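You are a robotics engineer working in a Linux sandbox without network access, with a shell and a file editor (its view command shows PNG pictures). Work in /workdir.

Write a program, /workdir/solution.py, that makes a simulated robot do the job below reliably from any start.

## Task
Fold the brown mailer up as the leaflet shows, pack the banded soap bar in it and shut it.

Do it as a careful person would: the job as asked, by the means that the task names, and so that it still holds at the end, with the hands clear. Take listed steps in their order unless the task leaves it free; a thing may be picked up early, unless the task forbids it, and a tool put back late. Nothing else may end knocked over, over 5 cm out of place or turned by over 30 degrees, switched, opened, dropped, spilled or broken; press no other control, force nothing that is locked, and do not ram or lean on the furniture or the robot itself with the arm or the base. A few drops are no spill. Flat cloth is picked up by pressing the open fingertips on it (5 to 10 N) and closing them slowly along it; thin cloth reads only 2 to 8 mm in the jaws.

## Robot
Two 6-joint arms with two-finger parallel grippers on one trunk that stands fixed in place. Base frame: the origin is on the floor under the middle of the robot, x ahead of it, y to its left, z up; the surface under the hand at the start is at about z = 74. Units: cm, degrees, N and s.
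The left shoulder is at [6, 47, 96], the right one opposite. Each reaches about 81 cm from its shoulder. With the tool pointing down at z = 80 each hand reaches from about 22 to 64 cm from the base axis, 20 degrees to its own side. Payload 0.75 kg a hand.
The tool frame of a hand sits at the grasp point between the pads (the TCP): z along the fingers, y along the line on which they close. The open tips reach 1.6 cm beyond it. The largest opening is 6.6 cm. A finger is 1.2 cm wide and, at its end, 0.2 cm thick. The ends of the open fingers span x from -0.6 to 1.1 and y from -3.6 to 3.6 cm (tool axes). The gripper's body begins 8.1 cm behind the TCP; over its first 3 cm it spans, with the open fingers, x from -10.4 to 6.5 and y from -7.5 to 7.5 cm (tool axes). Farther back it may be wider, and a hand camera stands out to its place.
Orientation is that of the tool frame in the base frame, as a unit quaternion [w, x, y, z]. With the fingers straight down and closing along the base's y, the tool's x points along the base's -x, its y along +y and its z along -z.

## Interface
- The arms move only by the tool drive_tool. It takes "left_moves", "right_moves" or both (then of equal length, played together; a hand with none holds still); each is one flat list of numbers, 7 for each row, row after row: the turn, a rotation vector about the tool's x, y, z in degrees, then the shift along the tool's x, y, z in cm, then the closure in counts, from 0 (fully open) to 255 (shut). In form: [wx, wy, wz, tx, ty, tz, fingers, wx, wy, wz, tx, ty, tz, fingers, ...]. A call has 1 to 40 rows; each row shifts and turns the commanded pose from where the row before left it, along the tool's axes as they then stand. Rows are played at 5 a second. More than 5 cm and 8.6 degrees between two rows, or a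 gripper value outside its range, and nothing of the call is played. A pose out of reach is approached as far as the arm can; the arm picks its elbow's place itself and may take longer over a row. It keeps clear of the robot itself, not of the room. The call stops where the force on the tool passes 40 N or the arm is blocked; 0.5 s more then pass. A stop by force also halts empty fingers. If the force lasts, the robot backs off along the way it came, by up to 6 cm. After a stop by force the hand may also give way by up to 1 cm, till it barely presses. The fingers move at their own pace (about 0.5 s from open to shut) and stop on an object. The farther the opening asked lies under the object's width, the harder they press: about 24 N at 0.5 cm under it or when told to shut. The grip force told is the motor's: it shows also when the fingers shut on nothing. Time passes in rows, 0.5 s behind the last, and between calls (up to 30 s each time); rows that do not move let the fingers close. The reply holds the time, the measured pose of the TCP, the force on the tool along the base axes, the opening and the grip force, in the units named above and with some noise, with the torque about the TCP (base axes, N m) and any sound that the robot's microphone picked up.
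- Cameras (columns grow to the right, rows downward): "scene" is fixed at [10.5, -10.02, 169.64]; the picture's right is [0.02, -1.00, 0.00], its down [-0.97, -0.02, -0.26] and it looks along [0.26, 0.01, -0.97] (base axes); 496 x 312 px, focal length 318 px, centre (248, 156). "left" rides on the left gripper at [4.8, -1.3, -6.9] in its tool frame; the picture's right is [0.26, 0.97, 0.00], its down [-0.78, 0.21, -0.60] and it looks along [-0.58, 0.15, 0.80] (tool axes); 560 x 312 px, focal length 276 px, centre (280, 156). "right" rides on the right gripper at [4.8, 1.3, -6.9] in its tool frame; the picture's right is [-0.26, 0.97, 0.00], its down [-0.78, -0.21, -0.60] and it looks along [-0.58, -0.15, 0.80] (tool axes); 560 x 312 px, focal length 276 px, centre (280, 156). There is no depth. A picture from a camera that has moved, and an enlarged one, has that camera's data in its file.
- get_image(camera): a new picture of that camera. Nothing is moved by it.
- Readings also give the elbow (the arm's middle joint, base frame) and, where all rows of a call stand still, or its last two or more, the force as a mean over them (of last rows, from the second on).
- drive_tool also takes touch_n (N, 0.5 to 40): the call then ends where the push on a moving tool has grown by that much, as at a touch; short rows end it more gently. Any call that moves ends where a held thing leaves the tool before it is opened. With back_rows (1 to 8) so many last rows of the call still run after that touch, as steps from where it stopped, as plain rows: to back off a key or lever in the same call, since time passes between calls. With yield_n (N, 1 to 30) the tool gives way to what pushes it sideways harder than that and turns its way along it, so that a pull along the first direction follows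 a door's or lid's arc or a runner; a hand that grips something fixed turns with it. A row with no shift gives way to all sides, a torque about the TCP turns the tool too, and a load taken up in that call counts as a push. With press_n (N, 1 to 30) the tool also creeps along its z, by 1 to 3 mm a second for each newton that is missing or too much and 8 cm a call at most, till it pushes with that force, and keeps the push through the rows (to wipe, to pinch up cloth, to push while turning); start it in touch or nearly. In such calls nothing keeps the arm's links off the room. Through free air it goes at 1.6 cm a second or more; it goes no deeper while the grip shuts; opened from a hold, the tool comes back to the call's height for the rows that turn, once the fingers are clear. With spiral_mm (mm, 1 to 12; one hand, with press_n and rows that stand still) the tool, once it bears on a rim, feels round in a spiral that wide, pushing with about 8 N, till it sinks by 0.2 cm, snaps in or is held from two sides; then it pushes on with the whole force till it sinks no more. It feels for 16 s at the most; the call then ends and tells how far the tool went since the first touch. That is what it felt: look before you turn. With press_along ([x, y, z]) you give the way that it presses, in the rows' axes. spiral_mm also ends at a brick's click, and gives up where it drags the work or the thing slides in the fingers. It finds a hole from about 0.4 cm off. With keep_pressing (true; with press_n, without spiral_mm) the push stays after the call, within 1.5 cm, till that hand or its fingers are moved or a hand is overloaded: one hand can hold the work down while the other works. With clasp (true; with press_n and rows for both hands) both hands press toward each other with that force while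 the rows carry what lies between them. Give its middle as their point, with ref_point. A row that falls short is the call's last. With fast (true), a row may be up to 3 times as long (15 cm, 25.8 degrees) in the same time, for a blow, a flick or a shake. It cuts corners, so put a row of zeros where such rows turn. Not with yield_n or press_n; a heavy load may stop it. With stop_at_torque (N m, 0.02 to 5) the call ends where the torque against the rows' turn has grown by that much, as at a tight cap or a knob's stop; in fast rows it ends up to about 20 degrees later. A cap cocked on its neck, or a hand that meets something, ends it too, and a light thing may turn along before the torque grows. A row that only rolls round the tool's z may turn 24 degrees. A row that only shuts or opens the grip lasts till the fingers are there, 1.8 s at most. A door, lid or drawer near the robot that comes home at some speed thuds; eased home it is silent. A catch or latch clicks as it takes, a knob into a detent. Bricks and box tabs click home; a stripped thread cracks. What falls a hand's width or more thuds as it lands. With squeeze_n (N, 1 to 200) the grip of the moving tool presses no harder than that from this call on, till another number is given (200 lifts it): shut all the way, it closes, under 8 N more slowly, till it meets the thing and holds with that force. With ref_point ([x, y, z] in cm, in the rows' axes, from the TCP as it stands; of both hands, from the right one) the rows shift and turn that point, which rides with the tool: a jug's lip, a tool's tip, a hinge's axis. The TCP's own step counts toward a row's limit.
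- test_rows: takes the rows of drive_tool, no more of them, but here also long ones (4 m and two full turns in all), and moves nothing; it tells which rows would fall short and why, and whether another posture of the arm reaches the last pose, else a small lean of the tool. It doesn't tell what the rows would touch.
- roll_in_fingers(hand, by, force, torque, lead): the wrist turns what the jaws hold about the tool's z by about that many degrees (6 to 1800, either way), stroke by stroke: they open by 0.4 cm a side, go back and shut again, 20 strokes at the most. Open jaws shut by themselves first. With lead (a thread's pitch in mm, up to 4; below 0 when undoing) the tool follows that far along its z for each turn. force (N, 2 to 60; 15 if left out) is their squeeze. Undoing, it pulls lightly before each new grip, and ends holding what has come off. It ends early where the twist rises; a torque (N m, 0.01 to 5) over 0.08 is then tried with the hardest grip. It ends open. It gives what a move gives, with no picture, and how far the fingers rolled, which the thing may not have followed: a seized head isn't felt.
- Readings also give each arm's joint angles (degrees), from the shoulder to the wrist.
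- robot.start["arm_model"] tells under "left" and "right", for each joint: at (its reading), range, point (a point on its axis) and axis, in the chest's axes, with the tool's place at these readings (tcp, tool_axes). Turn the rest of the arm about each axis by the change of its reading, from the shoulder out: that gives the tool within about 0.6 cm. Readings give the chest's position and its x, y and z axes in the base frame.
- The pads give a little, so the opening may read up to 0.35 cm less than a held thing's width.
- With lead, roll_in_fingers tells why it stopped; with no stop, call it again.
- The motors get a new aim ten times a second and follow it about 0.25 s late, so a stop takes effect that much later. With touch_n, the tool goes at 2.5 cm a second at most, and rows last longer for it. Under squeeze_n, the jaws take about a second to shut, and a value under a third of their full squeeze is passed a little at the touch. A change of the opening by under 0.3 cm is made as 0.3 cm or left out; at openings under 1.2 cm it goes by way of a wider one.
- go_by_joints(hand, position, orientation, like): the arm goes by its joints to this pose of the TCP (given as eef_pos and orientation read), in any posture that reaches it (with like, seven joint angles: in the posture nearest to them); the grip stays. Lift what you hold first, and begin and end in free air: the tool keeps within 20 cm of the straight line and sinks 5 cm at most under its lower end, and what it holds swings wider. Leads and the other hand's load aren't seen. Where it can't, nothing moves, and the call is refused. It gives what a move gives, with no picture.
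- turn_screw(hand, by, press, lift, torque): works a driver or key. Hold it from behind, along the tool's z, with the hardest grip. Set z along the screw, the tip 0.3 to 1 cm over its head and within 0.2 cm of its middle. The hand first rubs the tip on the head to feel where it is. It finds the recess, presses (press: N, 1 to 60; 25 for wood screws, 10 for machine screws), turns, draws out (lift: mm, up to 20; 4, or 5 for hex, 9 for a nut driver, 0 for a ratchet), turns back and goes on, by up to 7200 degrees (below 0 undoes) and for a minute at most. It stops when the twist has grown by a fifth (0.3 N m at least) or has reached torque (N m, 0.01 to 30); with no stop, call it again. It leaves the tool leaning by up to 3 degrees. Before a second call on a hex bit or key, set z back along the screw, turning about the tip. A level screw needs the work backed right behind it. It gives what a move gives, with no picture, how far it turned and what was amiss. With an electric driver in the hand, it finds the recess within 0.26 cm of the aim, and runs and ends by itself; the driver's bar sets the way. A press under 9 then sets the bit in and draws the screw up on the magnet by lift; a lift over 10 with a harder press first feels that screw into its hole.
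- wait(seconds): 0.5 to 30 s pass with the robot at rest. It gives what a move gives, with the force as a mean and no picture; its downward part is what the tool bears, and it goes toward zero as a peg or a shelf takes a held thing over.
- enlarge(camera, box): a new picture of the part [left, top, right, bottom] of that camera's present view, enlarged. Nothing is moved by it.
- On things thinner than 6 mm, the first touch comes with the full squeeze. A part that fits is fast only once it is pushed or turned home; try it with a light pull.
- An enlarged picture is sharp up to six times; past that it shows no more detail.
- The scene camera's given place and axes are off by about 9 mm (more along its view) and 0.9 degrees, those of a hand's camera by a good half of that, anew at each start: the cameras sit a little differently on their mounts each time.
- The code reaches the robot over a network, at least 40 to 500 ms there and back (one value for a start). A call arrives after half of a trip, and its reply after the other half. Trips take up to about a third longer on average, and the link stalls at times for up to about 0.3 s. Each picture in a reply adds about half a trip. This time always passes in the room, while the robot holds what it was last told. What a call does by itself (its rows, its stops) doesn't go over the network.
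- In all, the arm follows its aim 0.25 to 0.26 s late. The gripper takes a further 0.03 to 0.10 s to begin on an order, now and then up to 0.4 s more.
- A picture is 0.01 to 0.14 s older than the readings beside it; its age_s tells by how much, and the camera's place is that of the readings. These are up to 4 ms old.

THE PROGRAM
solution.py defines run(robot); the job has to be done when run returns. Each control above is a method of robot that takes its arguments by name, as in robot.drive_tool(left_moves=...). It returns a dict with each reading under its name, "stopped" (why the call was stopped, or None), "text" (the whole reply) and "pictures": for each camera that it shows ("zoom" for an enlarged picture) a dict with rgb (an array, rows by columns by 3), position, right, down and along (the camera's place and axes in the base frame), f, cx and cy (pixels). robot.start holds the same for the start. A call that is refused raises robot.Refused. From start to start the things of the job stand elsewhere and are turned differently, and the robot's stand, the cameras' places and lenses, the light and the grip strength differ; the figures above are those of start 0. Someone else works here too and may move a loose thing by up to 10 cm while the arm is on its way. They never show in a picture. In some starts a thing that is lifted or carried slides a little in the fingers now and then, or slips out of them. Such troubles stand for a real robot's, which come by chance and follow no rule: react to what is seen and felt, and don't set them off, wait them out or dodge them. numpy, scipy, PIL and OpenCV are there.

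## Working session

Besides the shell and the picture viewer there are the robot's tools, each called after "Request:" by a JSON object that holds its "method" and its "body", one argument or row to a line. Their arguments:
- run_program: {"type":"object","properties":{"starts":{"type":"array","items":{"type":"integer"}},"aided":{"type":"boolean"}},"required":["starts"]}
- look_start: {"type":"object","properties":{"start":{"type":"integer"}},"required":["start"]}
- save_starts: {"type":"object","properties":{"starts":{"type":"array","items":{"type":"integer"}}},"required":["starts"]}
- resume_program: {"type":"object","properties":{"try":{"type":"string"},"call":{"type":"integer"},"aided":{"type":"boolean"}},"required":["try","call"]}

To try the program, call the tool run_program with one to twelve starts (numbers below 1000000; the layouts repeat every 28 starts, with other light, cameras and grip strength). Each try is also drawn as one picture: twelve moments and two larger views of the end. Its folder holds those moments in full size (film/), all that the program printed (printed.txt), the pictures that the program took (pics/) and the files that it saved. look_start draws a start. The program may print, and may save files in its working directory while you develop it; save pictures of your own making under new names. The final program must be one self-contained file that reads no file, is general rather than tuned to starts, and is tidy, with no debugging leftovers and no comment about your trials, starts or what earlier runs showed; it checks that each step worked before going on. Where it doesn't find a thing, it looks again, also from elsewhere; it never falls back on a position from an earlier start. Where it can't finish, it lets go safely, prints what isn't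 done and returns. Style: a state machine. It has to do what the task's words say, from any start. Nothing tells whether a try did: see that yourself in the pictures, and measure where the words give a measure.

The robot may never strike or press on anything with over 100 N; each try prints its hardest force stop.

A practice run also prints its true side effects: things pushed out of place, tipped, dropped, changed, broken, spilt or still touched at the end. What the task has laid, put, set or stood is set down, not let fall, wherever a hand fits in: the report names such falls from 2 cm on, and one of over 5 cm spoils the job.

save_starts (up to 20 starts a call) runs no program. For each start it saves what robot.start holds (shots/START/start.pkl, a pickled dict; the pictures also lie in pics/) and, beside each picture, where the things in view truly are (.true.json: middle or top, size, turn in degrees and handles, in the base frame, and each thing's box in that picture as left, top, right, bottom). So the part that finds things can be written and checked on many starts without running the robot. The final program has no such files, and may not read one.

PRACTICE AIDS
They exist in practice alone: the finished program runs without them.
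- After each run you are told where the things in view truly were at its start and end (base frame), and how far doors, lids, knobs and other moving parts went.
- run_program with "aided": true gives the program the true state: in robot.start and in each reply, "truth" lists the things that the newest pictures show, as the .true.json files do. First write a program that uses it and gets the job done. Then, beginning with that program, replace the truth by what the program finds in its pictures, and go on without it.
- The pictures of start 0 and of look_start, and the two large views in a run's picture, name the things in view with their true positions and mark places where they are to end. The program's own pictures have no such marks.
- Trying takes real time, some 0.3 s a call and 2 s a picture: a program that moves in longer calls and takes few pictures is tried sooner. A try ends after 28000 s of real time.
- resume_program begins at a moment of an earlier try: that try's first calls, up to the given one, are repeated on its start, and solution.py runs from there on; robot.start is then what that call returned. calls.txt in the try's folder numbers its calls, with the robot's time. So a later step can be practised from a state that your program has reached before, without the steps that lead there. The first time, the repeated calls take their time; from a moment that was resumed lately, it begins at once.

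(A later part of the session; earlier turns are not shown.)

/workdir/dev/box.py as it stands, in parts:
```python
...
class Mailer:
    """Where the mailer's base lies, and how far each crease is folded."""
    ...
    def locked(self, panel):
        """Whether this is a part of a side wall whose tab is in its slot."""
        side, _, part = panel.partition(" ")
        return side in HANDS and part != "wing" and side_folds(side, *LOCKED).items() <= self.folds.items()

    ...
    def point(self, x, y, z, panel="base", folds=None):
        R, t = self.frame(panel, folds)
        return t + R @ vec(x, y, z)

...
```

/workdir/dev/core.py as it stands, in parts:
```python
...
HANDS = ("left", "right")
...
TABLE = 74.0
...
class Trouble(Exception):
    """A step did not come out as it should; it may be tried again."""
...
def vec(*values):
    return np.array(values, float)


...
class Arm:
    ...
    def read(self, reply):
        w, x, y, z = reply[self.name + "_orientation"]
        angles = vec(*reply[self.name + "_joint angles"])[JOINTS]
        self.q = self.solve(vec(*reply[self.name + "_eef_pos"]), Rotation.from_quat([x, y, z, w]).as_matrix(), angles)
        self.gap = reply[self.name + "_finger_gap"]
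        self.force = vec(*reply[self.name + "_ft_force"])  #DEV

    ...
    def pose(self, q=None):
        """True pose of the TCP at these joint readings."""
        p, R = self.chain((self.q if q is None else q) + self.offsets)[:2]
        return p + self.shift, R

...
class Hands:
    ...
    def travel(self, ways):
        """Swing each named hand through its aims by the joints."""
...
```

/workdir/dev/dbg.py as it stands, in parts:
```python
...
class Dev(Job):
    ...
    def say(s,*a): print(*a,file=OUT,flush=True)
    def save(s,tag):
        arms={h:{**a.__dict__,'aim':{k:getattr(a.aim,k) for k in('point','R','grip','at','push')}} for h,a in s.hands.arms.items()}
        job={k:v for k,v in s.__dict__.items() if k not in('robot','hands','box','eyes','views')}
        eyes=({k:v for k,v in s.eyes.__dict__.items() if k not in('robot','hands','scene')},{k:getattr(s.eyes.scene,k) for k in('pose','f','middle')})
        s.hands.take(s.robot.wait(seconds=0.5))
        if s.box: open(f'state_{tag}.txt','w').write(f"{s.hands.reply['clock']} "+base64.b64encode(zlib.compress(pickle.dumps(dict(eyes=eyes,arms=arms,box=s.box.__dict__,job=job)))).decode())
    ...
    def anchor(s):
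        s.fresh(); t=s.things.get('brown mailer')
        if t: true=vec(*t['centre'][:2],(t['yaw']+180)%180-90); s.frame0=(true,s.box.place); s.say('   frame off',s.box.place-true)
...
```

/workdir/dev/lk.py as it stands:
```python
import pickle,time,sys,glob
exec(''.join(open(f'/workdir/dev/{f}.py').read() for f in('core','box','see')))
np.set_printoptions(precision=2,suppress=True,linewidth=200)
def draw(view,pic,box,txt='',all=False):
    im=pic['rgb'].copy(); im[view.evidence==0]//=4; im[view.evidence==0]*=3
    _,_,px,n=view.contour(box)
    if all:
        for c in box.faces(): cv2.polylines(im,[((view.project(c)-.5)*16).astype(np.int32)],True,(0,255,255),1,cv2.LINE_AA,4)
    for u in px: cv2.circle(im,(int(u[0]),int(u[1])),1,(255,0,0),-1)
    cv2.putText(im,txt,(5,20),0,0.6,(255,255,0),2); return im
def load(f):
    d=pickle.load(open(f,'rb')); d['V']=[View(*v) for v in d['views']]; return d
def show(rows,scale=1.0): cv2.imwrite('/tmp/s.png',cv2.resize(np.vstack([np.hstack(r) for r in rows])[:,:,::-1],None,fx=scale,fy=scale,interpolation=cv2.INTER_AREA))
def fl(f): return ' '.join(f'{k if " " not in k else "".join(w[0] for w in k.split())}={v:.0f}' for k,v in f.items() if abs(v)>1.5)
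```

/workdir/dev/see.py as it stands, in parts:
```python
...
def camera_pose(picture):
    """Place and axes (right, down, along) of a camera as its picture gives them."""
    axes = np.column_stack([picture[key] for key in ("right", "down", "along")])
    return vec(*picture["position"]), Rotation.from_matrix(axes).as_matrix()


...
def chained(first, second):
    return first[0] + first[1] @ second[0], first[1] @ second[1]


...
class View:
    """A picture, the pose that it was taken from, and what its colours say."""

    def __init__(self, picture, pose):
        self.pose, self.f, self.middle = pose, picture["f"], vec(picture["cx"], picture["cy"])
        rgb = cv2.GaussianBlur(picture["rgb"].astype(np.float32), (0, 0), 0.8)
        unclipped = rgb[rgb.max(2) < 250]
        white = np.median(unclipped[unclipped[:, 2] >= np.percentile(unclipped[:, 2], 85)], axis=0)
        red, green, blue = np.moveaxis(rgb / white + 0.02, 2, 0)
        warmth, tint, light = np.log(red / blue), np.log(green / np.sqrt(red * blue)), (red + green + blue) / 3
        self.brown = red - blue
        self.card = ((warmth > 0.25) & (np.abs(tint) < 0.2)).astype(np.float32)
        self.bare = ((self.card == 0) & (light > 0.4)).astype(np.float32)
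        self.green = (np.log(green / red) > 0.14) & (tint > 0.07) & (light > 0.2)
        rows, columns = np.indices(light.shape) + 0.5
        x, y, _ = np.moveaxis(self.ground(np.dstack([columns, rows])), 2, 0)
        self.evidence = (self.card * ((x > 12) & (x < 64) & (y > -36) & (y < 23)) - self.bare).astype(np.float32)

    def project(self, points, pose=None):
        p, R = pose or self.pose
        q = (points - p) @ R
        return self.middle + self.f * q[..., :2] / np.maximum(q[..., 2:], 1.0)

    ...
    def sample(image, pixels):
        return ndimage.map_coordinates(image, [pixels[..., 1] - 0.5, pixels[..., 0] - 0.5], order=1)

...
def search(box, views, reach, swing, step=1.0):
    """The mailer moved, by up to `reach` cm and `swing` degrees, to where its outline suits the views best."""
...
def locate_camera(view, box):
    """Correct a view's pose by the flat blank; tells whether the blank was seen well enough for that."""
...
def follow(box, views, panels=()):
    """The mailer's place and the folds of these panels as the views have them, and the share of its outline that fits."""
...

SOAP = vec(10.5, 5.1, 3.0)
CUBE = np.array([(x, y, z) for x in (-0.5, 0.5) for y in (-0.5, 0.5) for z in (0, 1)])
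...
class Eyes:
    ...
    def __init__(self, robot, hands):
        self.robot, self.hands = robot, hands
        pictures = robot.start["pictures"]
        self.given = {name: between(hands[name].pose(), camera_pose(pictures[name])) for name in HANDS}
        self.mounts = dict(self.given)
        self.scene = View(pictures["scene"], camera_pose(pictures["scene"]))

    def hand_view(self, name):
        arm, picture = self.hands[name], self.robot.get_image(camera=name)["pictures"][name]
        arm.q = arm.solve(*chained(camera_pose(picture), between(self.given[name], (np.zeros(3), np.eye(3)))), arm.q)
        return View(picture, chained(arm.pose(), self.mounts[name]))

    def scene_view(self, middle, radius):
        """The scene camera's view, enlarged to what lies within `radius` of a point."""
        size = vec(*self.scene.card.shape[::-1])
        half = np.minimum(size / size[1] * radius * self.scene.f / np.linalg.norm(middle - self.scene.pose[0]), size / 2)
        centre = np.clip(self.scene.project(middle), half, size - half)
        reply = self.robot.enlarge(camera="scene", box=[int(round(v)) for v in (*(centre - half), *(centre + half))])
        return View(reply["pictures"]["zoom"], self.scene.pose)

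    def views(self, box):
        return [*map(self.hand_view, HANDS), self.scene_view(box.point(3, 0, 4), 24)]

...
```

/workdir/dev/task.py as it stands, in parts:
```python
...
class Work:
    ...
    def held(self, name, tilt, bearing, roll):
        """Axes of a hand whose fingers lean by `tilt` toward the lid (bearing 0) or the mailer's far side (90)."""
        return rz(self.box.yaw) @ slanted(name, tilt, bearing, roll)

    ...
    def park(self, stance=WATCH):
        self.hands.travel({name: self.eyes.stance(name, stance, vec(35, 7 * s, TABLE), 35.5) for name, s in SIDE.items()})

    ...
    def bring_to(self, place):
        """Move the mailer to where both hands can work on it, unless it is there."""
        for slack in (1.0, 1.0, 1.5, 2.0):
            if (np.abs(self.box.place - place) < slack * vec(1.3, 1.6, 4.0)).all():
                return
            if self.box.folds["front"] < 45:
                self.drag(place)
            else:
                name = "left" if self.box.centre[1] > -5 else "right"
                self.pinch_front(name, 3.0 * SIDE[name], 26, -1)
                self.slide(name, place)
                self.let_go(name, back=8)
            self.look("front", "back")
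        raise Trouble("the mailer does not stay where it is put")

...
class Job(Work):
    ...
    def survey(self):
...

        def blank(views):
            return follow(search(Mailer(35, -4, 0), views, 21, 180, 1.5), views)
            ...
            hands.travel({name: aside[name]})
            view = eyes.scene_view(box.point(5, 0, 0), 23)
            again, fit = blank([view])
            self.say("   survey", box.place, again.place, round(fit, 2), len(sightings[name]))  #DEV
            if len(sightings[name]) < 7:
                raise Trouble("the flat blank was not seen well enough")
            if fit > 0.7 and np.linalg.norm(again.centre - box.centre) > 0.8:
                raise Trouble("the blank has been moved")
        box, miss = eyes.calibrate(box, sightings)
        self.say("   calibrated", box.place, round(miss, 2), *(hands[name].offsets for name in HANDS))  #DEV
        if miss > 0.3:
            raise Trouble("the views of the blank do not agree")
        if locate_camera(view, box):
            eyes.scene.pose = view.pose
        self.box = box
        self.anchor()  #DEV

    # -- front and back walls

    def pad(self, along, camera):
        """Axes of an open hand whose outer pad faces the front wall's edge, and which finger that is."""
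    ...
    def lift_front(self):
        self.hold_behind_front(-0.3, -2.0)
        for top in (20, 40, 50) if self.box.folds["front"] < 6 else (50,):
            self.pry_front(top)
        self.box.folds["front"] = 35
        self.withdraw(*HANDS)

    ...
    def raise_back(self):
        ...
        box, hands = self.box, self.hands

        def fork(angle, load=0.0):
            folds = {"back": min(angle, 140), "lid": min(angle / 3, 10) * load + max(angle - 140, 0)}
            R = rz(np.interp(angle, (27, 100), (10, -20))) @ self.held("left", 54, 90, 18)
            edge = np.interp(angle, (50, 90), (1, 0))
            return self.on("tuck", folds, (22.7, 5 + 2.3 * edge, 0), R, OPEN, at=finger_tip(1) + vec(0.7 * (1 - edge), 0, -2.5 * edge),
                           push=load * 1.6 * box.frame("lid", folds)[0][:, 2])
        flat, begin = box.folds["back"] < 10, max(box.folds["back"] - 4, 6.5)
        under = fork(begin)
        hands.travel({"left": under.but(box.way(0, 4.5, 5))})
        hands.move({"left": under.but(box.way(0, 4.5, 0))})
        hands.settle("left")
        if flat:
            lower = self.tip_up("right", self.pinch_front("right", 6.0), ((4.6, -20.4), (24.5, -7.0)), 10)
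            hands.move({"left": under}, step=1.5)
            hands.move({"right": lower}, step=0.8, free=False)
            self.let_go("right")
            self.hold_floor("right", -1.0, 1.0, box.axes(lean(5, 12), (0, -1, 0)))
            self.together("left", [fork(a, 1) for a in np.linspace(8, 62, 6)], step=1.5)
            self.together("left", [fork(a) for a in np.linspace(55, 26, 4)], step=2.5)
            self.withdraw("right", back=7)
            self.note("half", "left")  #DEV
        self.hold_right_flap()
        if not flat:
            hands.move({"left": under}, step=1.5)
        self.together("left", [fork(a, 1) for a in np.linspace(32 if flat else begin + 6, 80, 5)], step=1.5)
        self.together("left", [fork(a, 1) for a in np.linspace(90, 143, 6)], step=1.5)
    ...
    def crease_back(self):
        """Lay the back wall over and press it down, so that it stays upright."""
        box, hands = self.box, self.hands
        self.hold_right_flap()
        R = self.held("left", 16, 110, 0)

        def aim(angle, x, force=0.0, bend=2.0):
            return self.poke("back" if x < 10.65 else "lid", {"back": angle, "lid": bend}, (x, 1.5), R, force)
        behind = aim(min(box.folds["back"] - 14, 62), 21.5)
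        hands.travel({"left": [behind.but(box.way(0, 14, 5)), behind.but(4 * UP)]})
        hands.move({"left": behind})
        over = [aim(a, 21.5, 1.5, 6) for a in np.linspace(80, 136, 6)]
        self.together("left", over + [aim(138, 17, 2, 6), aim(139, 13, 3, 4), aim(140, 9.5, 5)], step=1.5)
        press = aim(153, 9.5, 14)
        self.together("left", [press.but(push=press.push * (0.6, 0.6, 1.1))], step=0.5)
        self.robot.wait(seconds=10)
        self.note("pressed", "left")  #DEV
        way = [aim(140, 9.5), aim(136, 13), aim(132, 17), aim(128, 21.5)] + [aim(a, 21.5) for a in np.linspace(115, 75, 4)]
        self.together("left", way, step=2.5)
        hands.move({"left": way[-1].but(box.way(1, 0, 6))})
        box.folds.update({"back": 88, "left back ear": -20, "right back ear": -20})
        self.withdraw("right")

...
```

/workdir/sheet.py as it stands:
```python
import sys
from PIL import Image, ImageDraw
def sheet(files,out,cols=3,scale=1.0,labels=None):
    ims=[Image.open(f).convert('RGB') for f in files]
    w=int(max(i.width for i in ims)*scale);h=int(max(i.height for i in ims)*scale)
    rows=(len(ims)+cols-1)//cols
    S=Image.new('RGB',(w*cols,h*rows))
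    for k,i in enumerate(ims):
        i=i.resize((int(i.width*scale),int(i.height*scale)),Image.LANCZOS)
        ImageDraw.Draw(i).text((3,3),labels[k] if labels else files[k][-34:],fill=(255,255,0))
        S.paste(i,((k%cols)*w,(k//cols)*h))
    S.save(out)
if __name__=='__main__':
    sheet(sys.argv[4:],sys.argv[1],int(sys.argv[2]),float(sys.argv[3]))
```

View /tmp/s.png

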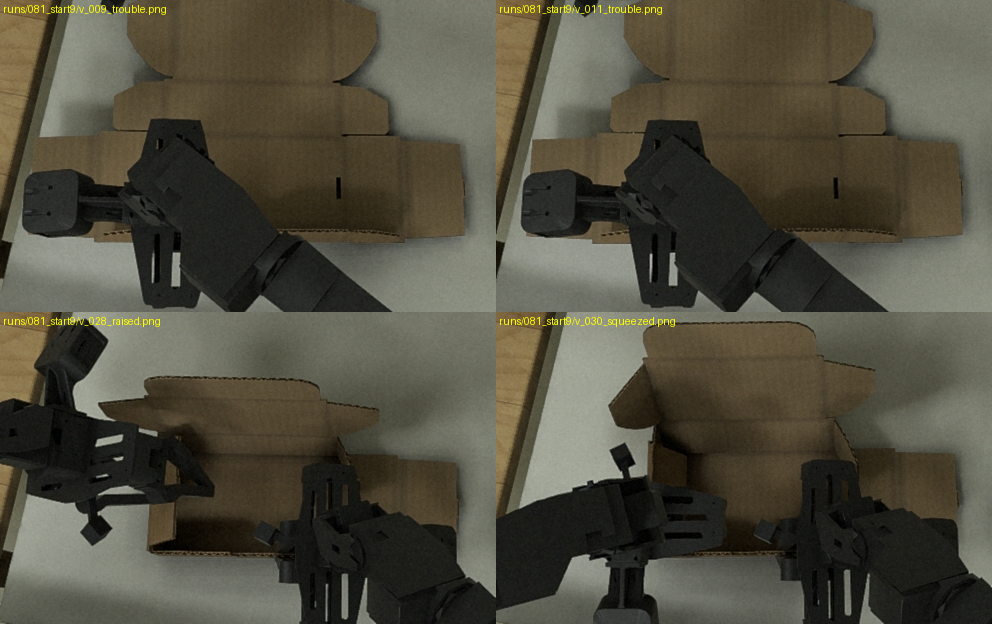

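```bash
cd /workdir; cp solution.py /tmp/sol_keep.py; cat > solution.py <<'E'
from PIL import Image
def run(robot):
    s=robot.start
    print({k:v for k,v in s.items() if k.startswith('left') or k in('stopped',)})
    for c in('scene','left'):
        Image.fromarray(robot.get_image(camera=c)['pictures'][c]['rgb']).save(f'x_{c}.png')
    Image.fromarray(robot.enlarge(camera='scene',box=[90,30,290,156])['pictures']['zoom']['rgb']).save('x_zoom.png')
E
```

```text
(no output)
```

Request:
{"method": "resume_program", "body": {
  "try": "081_start9",
  "call": 156,
  "aided": true
}}

```text
start 9: the program ran to its end; ended at 289 s after 3 calls; force stops 1, the hardest at 40 N; side effects: order box front is still touched; picture: runs/082_start9/film.png
truly, at the start (base frame, cm): brown mailer middle [33.7, 0.8, 74.1], turned -55.0 degrees; banded soap bar middle [41.2, -26.3, 75.5], turned -168.0 degrees; brown mailer inside top [34.0, 1.0, 74.3], turned -55.0 degrees; guest soap middle [44.8, -37.0, 76.7], turned -93.0 degrees; guest soap middle [38.8, -37.0, 76.7], turned -88.0 degrees; guest soap middle [32.8, -37.0, 76.7], turned -92.0 degrees; brown mailer right inner wall middle [43.8, -13.7, 74.1], turned to -0.0 degrees (shut 90.0, open 0.0); guest soap middle [26.8, -37.0, 76.7], turned -87.0 degrees; brown mailer back wall middle [40.2, 5.3, 74.1], turned to -0.0 degrees (shut 90.0, open 0.0); brown mailer left back ear middle [34.0, 14.1, 74.1], turned to 0.0 degrees (shut 90.0, open 0.0); brown mailer left outer wall middle [27.1, 10.4, 74.1], turned to -0.0 degrees (shut 90.0, open 0.0); brown mailer right wall top middle [42.1, -11.3, 74.1], turned to -0.0 degrees (shut 90.0, open 0.0); brown mailer left wall top middle [25.3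, 12.9, 74.1], turned to -0.0 degrees (shut 90.0, open 0.0); brown mailer lid middle [46.6, 9.7, 74.1], turned to -0.0 degrees (shut 90.0, open 0.0); brown mailer left lid wing middle [41.1, 17.7, 74.1], turned to 0.0 degrees (shut 90.0, open 0.0); brown mailer front wall middle [27.2, -3.7, 74.1], turned to 0.0 degrees (shut 90.0, open 0.0)
truly, at the end (base frame, cm): brown mailer middle [35.8, 0.9, 77.4], turned -79.0 degrees; banded soap bar middle [41.2, -26.3, 75.5], turned -168.0 degrees; brown mailer inside top [36.2, 0.9, 77.5], turned -79.0 degrees; brown mailer left front ear middle [29.0, 9.9, 82.0], turned to -0.8 degrees (shut 90.0, open 0.0); brown mailer front wall middle [31.1, -0.5, 80.6], turned to 88.3 degrees (shut 90.0, open 0.0); brown mailer tuck flap middle [58.3, 5.6, 75.4], turned to 0.0 degrees (shut 90.0, open 0.0); brown mailer left lid wing middle [49.3, 13.5, 77.3], turned to 0.1 degrees (shut 90.0, open 0.0); brown mailer left outer wall middle [33.6, 12.1, 79.0], turned to 0.1 degrees (shut 90.0, open 0.0); brown mailer left wall top middle [33.0, 15.1, 79.5], turned to -0.0 degrees (shut 90.0, open 0.0); brown mailer lid middle [51.1, 4.1, 76.0], turned to 0.4 degrees (shut 90.0, open 0.0); brown mailer left inner wall middle [32.4, 18.0, 79.9], turned to -0.0 degrees (shut 90.0, open 0.0); brown mailer left back ear middle [41.3, 12.9, 78.1], turned to 0.0 degrees (shut 90.0, open 0.0); brown mailer back wall middle [43.5, 2.5, 76.6], turned to 0.8 degrees (shut 90.0, open 0.0); brown mailer right front ear middle [33.1, -11.0, 79.0], turned to -0.8 degrees (shut 90.0, open 0.0); brown mailer right lid wing middle [53.0, -5.3, 74.6], turned to 1.9 degrees (shut 90.0, open 0.0); brown mailer right outer wall middle [38.1, -10.4,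 75.8], turned to 1.0 degrees (shut 90.0, open 0.0)
truly, parts that move: brown mailer right inner wall turns from 90 (shut) to 0 (open) degrees: -0 at the start, -0 to -0 on the way, -0 at the end; brown mailer back wall turns from 90 (shut) to 0 (open) degrees: -0 at the start, -0 to 0.8 on the way, 0.8 at the end; brown mailer left back ear turns from 90 (shut) to 0 (open) degrees: 0 at the start, 0 to 0 on the way, 0 at the end; brown mailer left outer wall turns from 90 (shut) to 0 (open) degrees: -0 at the start, -0 to 0.1 on the way, 0.1 at the end; brown mailer right wall top turns from 90 (shut) to 0 (open) degrees: -0 at the start, -0 to 0.1 on the way, 0.1 at the end; brown mailer left wall top turns from 90 (shut) to 0 (open) degrees: -0 at the start, -0 to -0 on the way, -0 at the end; brown mailer lid turns from 90 (shut) to 0 (open) degrees: -0 at the start, -0 to 0.4 on the way, 0.4 at the end; brown mailer left lid wing turns from 90 (shut) to 0 (open) degrees: 0 at the start, 0 to 0.1 on the way, 0.1 at the end
{'stopped': 'stopped in row 5 (left hand): the force on the tool passed its limit at 40 N (the readings are from after the stop); the commanded pose is now the measured one', 'left_eef_pos': [57.79, 13.25, 77.73], 'left_orientation': [0.167, -0.067, 0.893, -0.414], 'left_ft_force': [12.2, -8.1, -5.1], 'left_torque': [0.24, -0.2, 0.23], 'left_finger_gap': 6.55, 'left_gripper_force': 0.1, 'left_joint angles': [23.5, 50.7, 0.0, 82.8, 88.0, 31.1, -42.3], 'left_elbow': [30.72, 36.22, 110.41], "left joints allow a turn about the tool's z of": [130.0, -210.0]}
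```

```bash
cd /workdir; cp /tmp/sol_keep.py solution.py; python3 sheet.py /tmp/s.png 2 1.1 runs/082_start9/x_*.png
```

```text
(no output)
```

View /tmp/s.png

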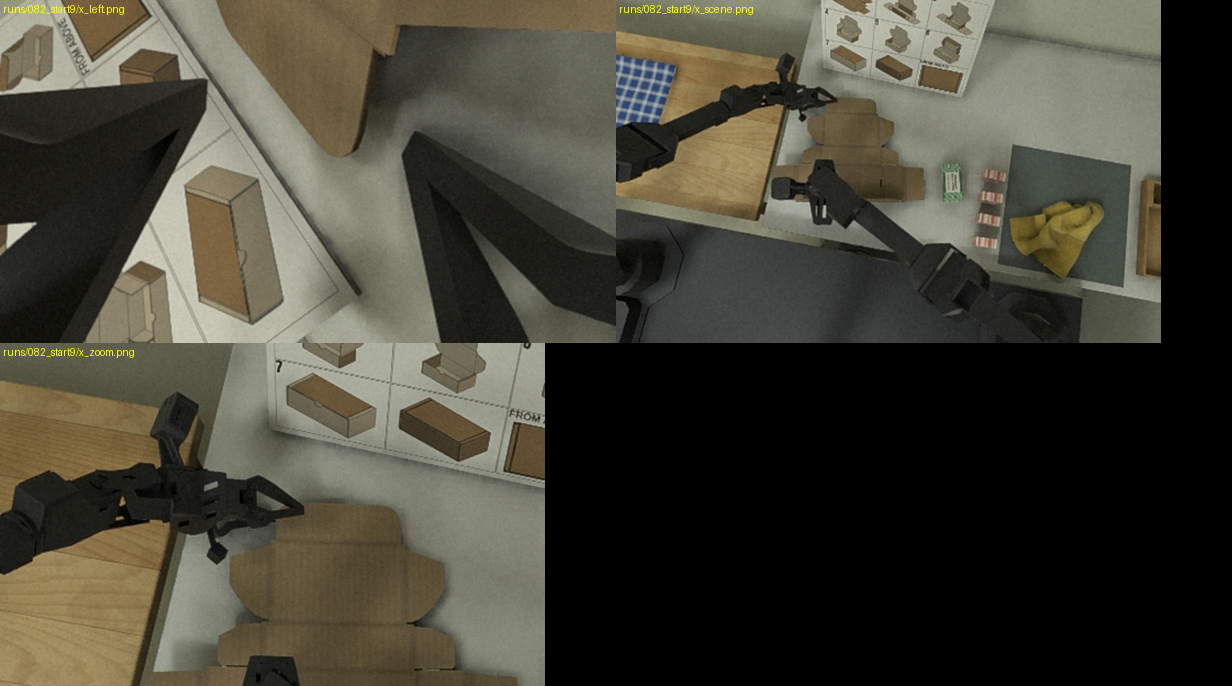

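```bash
cd /workdir; grep -E "^\[|^==|TROUBLE" runs/081_start7/out.txt | cut -c1-120 | head -24; cat > /tmp/edge.py <<'E'
exec(open('/workdir/dev/lk.py').read())
def bench_edge(view):
    x, y = np.meshgrid(np.arange(24.0, 56.0), np.arange(12.0, 33.0, 0.25), indexing="ij")
    bare = view.sample(view.bare, view.project(np.dstack([x, y, np.full(x.shape, TABLE)]))) > 0.5
    return np.percentile((y * ndimage.binary_opening(bare, np.ones((1, 4)))).max(1), 70), (y * ndimage.binary_opening(bare, np.ones((1, 4)))).max(1)
for n in range(14):
    st=pickle.load(open(f'/workdir/shots/{n}/start.pkl','rb')); pic=st['pictures']['scene']; v=View(pic,camera_pose(pic))
    e,all_=bench_edge(v)
    import json
    T=json.load(open(glob.glob(f'/workdir/shots/{n}/pics/*scene.true.json')[0]))
    T=T if isinstance(T,list) else T.get('things',T)
    g=[t for t in T if t['name'].startswith('guest')]; s=[t for t in T if t['name'].startswith('banded')]
    print(n,round(e,1),all_[::4],[t['centre'][1] for t in g][:1],s[0]['centre'][:2] if s else None, s[0]['yaw'] if s else None)
E
python3 /tmp/edge.py
```

```text
== 0 find the flat mailer 
[1] look 121s [26.7 -5.3 -1.8] fit 0.99  | off [-0.  -0.   0.1]  
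== 1 lift the front wall 
[2] look 161s [36.4 -1.3 10.6] fit 0.93  | off [ 0.  -0.1 -0.5]  
TROUBLE lift the front wall stopped in row 3 (right hand): the force on the tool passed its limit at 40 N (the readings 
[4] look 198s [35.4 -3.5 11.3] fit 0.99  | off [ 0.  -0.1 -0.8]  
== 1 lift the front wall (try 1)
[5] look 240s [36.  -1.1 13.3] fit 0.94  | off [ 0.1 -0.1 -0.8]  
[6] look 276s [36.  -1.2 13.2] fit 0.93  | off [ 0.  -0.1 -0.9]  
[10] look 348s [35.8 -1.3 13.3] fit 0.94 front=34 | off [ 0.1 -0.1 -0.8]  
== 2 fold the front wall up 
[11] look 378s [35.9 -1.1 14.1] fit 0.94 front=34 | off [ 0.  -0.1 -0. ]  
[12] look 410s [35.8 -1.1 16. ] fit 0.94 front=34 | off [ 0.  -0.1 -0.1]  
TROUBLE fold the front wall up stopped in row 9 (right hand): the force on the tool passed its limit at 40 N (the readin
[14] look 442s [35.6 -3.8 19.2] fit 0.99 front=34 | off [-0.  -0.1 -0.9]  
== 2 fold the front wall up (try 1)
[15] look 481s [35.6 -1.1 17.4] fit 0.95 front=32 | off [ 0.1 -0.  -0.7]  
[16] look 515s [35.6 -1.2 16.5] fit 0.95 front=32 | off [ 0.  -0.1 -0.6]  
[17] look 552s [35.9 -1.  16.1] fit 0.94 front=32 | off [ 0.  -0.1 -0. ]  
[19] look 592s [35.9 -1.  16.9] fit 0.95 front=80 | off [-0.  -0.  -0.2]  
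== 3 raise the back wall 
[20] look 623s [35.  -0.9  5.4] fit 0.91 front=80 | off [-0.1 -0.  -0.7]  
[21] look 653s [34.9 -0.8  4. ] fit 0.91 front=80 | off [-0.1 -0.1 -0.1]  
[24] look 743s [34.4 -1.6  4.1] fit 0.86 back=81 front=80 | off [-0.  -0.1 -0. ]  
0 24.5 [24.   24.5  24.5  24.25 17.75  0.    0.    0.  ] [-37.0] [35.3, -28.0] 21.0
1 21.5 [24.   24.5   0.    0.   19.75 21.5  18.75 19.5 ] [-37.0] [37.9, -27.6] -24.0
2 23.5 [24.25  0.    0.   20.   23.5  20.25 20.5  23.75] [-37.0] [47.4, -29.0] 5.0
3 24.2 [23.5  24.5  24.5  24.25  0.    0.    0.   16.  ] [] [32.6, -26.7] -7.0
4 25.0 [24.   24.25 24.75 14.5  24.25 25.   25.   24.75] [-37.0] [48.6, -24.6] 178.0
5 23.2 [22.75 23.5  23.25 23.25  0.    0.    0.   20.  ] [-37.0] [46.8, -27.5] 14.0
6 19.8 [19.25 19.75 19.75 26.   19.5  13.75 19.25 19.  ] [-42.0] [39.4, -32.4] 11.0
7 22.0 [21.75 22.   32.75  0.    0.    0.   14.   21.75] [-42.0] [35.8, -32.7] 170.0
8 24.2 [23.75 24.25 24.5  24.5  21.75 21.75 13.75 23.5 ] [-37.0] [29.1, -28.4] 2.0
9 32.8 [24.75 24.75 32.75 32.75 32.75 32.75 32.    0.  ] [-37.0] [41.2, -26.3] -168.0
10 31.2 [30.5  31.5  31.25 31.25 25.5  25.75  0.   27.25] [] [34.0, -23.9] 14.0
11 20.5 [19.5  20.   20.25 20.25 20.25 20.75 20.75 20.75] [] [39.2, -31.0] 34.0
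12 24.5 [23.5  24.25 24.25 24.25 24.25 24.25 23.75 13.5 ] [-37.0] [37.0, -28.6] 2.0
13 24.0 [24.75 25.   25.5   0.    0.   21.75 22.75  0.  ] [-37.0] [32.0, -28.3] -173.0
```

```bash
cd /workdir; ls runs/081_start9/pics | head -8; ls runs/081_start9/pics | wc -l; cat runs/081_start9/pics/*zoom*.json 2>/dev/null | head -c 600; du -sh runs; df -h /workdir | tail -1
```

```text
000_left.json
000_left.png
000_right.json
000_right.png
000_scene.json
000_scene.png
002_zoom.json
002_zoom.png
390
{"position": [24.53, -10.68, 170.71], "right": [0.1751, -0.9845, 0.0], "down": [-0.9685, -0.1723, -0.1797], "along": [0.177, 0.0315, -0.9837], "f": 476.3, "cx": 263.7, "cy": 139.5, "age_s": 0.019}{"position": [24.53, -10.68, 170.71], "right": [0.1751, -0.9845, 0.0], "down": [-0.9685, -0.1723, -0.1797], "along": [0.177, 0.0315, -0.9837], "f": 670.1, "cx": 335.5, "cy": 149.7, "age_s": 0.017}{"position": [24.53, -10.68, 170.71], "right": [0.1751, -0.9845, 0.0], "down": [-0.9685, -0.1723, -0.1797], "along": [0.177, 0.0315, -0.9837], "f": 670.1, "cx": 335.5, "cy": 149.7, "age_s": 0.038}{"position":1.4G	runs
/dev/vda        252G  2.9G   79G   4% /
```

```bash
cd /workdir; cat > /tmp/edge.py <<'E'
exec(open('/workdir/dev/lk.py').read())
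import json
from PIL import Image
def getpic(f):
    d=json.load(open(f[:-4]+'.json')); d['rgb']=np.array(Image.open(f).convert('RGB')); return d
rows=[]
for s in (1,3,7,9,11,13):
    fs=sorted(glob.glob(f'/workdir/runs/081_start{s}/pics/*zoom.png'))[:2]; r=[]
    for f in fs:
        pic=getpic(f); v=View(pic,camera_pose(pic)); box,fit=follow(search(Mailer(35,-4,0),[v],21,180,1.5),[v])
        im=draw(v,pic,box,f'{s} {box.place} {fit:.2f}'); im[v.bare>0,2]=np.minimum(im[v.bare>0,2].astype(int)+60,255); r.append(im)
    rows.append(r)
show([rows[0]+rows[1],rows[2]+rows[3],rows[4]+rows[5]],0.8)
E
python3 /tmp/edge.py
```

```text
(no output)
```

View /tmp/s.png

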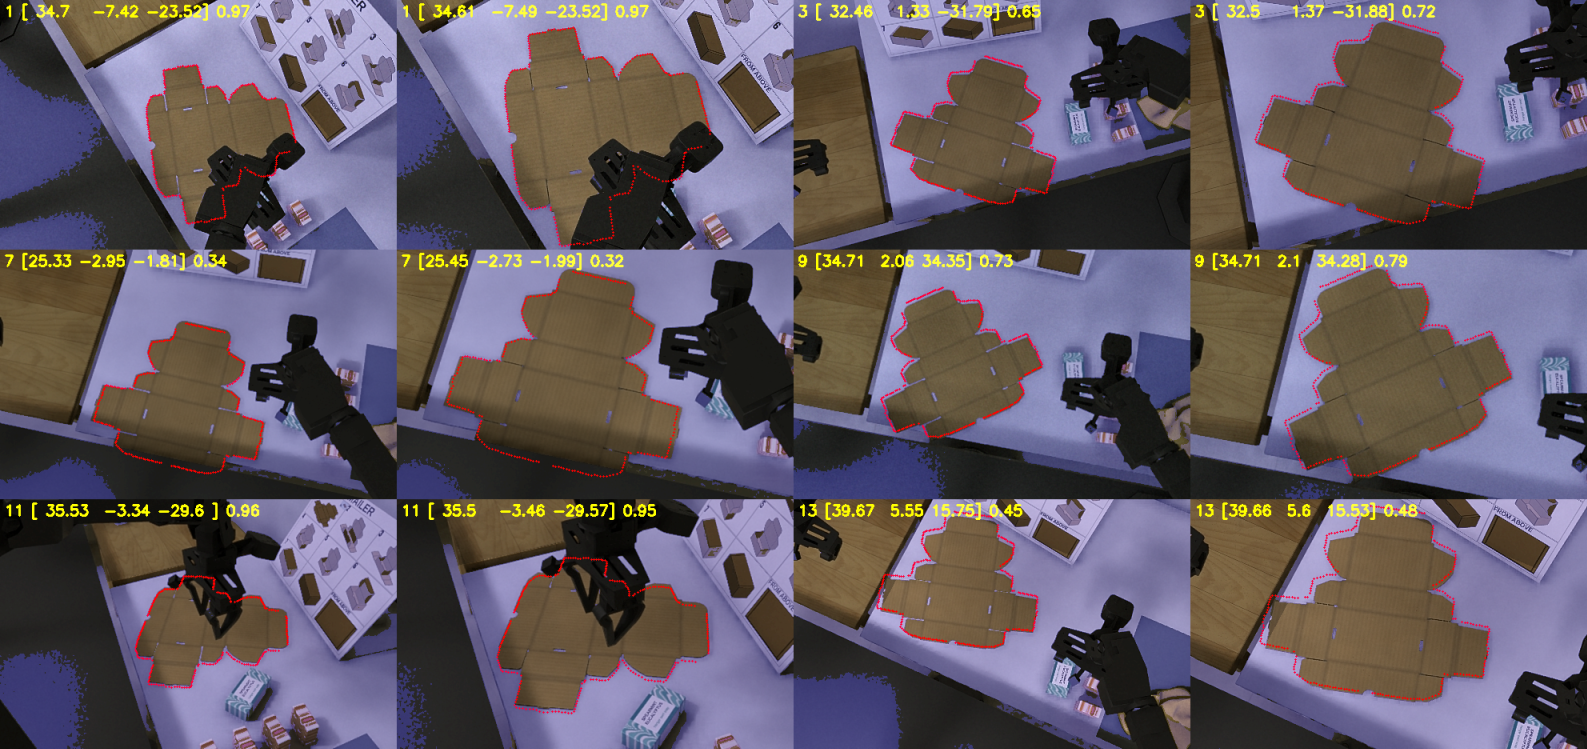

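```bash
cd /workdir; python3 - <<'E'
import re
def sub(f,a,b,n=1):
    s=open(f).read(); assert s.count(a)>=1,(f,a); open(f,'w').write(s.replace(a,b) if n==0 else s.replace(a,b,n))
S='dev/see.py'; T='dev/task.py'
sub(S,'''    """A picture, the pose that it was taken from, and what its colours say."""

    def __init__(self, picture, pose):''','''    """A picture, the pose that it was taken from, and what its colours say. Brown left of `edge` is no card."""

    def __init__(self, picture, pose, edge=23.0):''')
sub(S,"(y > -36) & (y < 23))","(y > -36) & (y < edge))")
sub(S,'''SOAP = vec(10.5''','''def table_edge(views):
    """How far to the left the work top reaches before the higher wooden table begins."""
    x, y = np.meshgrid(np.arange(24.0, 56.0), np.arange(12.0, 36.0, 0.25), indexing="ij")
    ends = []
    for view in views:
        pixels = view.project(np.dstack([x, y, np.full(x.shape, TABLE)]))
        bare, wood = (view.sample(image, pixels) > 0.5 for image in (view.bare, view.card))
        last = bare[:, :-16] & bare[:, 2:-14] & wood[:, 12:-4] & wood[:, 16:]
        ends += [y[0, 2:-14][row].max() for row in last if row.any()]
    return np.median(ends) if len(ends) > 8 else y.max()


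SOAP = vec(10.5''')
sub(S,'''        self.scene = View(pictures["scene"], camera_pose(pictures["scene"]))
''','''        self.scene, self.edge = View(pictures["scene"], camera_pose(pictures["scene"])), 23.0
''')
sub(S,"chained(arm.pose(), self.mounts[name]))","chained(arm.pose(), self.mounts[name]), self.edge)")
sub(S,'''["zoom"], self.scene.pose)''','''["zoom"], self.scene.pose, self.edge)''')
s=open(T).read(); a=s.index("        def blank(views):"); b=s.index("        box, miss = eyes.calibrate")
s=s[:a]+'''        def blank(view, guess=Mailer(35, -4, 0), swing=180):
            return follow(search(guess, [view], 21, swing, 1.5), [view])[0]
        hands.travel(aside)
        view = eyes.scene_view(vec(38, -5, TABLE), 32)
        box = before = blank(view)
        if not locate_camera(view, box):
            self.park()
            box = blank(eyes.hand_view("left"))
            hands.travel(aside)
            before = blank(eyes.scene_view(box.point(5, 0, 0), 23), box, 12)
        sightings = {}
        for name in HANDS:
            sightings[name] = eyes.sightings(name, box)
            hands.travel({name: aside[name]})
            view = eyes.scene_view(box.point(5, 0, 0), 23)
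            again = blank(view, before, 36)
            self.say("   survey", box.place, before.place, again.place, len(sightings[name]))  #DEV
            if len(sightings[name]) < 7:
                raise Trouble("the flat blank was not seen well enough")
            if np.linalg.norm(again.centre - before.centre) > 1.0:
                raise Trouble("the blank has been moved")
'''+s[b:]
s=s.replace('''        self.box = box
        self.anchor()  #DEV
''','''        self.box = box
        self.anchor()  #DEV
        self.park()
        eyes.edge = table_edge(eyes.views(box))
        self.say("   edge", eyes.edge)  #DEV
''')
s=s.replace('''unless it is there."""
        for slack''','''unless it is there."""
        if not self.box.locked("left outer"):
            place = np.minimum(place, (np.inf, self.eyes.edge - 22.5, np.inf))
        for slack''')
s=s.replace("for top in (20, 40, 50) if self.box.folds[\"front\"] < 6 else (50,):","for top in (20, 40, 42) if self.box.folds[\"front\"] < 6 else (42,):")
s=s.replace('max(box.folds["back"] - 4, 6.5)','max(box.folds["back"] - 4, 8.2)').replace("np.linspace(8, 62, 6)","np.linspace(10, 62, 6)")
s=s.replace('''        R = self.held("left", 16, 110, 0)

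        def aim(angle, x, force=0.0, bend=2.0):
''','''
        def aim(angle, x, force=0.0, bend=2.0):
            R = self.held("left", np.interp(angle, (95, 136), (42, 16)), np.interp(angle, (95, 136), (99, 110)), 0)
''')
s=s.replace("press = aim(153, 9.5, 14)","press = aim(151, 9.5, 12)")
open(T,'w').write(s)
E
sed -n '/def lift_front/,/def hold_right_flap/p' dev/task.py
cat > /tmp/edge.py <<'E'
exec(open('/workdir/dev/lk.py').read())
for s in (1,7,9,11,13):
    for f in sorted(glob.glob(f'/workdir/runs/081_start{s}/look_*.pkl'))[:2]:
        d=load(f); print(s,table_edge(d['V']),[table_edge([v]) for v in d['V']])
E
python3 /tmp/edge.py; grep -h -A3 "pried" runs/081_start{1,7,13}/out.txt | grep -E "pried|look" | cut -c1-150
```

```text
    def lift_front(self):
        self.hold_behind_front(-0.3, -2.0)
        for top in (20, 40, 42) if self.box.folds["front"] < 6 else (42,):
            self.pry_front(top)
        self.box.folds["front"] = 35
        self.withdraw(*HANDS)

    def fold_front(self):
        self.hold_behind_front(3.4, -1.0)
        self.sweep_front(min(self.box.folds["front"] - 2, 60))
        self.withdraw(*HANDS)

    def hold_right_flap(self):
1 23.5 [np.float64(23.25), np.float64(23.5), np.float64(23.75)]
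1 23.75 [np.float64(23.25), np.float64(23.5), np.float64(23.75)]
7 18.75 [np.float64(18.75), np.float64(18.25), np.float64(19.0)]
7 18.75 [np.float64(18.75), np.float64(18.25), np.float64(18.875)]
9 23.5 [np.float64(23.25), np.float64(23.5), np.float64(24.0)]
9 23.5 [np.float64(23.25), np.float64(23.5), np.float64(24.0)]
11 18.5 [np.float64(18.5), np.float64(18.75), np.float64(18.5)]
11 18.75 [np.float64(18.5), np.float64(18.75), np.float64(18.5)]
13 23.75 [np.float64(25.0), np.float64(23.5), np.float64(24.5)]
13 23.75 [np.float64(23.75), np.float64(23.5), np.float64(24.5)]
  .4 pried r miss [ 0.3 -0.3 -0.5] F [-12  -2  -6] gap 5.18 | [0.2 0.2 2.2]  front=13
  .5 pried r miss [ 0.6 -0.3 -0.1] F [-13  -8   0] gap 5.15 | [0.4 0.2 2.2]  front=37
  .7 pried r miss [-0.2  0.  -0.6] F [-10   5  -6] gap 5.1 | [-0.1 -0.1  0.9]  front=13
  .8 pried r miss [-0.3 -0.1 -0.4] F [-12  -2   1] gap 5.11 | [-0.1 -0.1  0.9]  front=34
  .9 pried r miss [ 1.7 -0.5 -0.2] F [-7 -4 -2] gap 4.97 | [-0.2 -0.1  0.9]  front=68
[10] look 348s [35.8 -1.3 13.3] fit 0.94 front=34 | off [ 0.1 -0.1 -0.8]  
  .3 pried r miss [-0.2 -0.1 -0.7] F [-9  6 -6] gap 5.11 | [-0.2 -0.2 -0.1]  front=11
  .4 pried r miss [-0.5 -0.2 -0.5] F [-11   2   2] gap 5.11 | [-0.3 -0.1 -0.1]  front=32
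  .5 pried r miss [ 1.7 -0.6 -0.2] F [-1  7  0] gap 5.04 | [-0.2 -0.1  0.9]  front=68
[6] look 206s [35.6  1.6 11.7] fit 0.97 front=33 | off [-0.   0.1 -0.7]  
```

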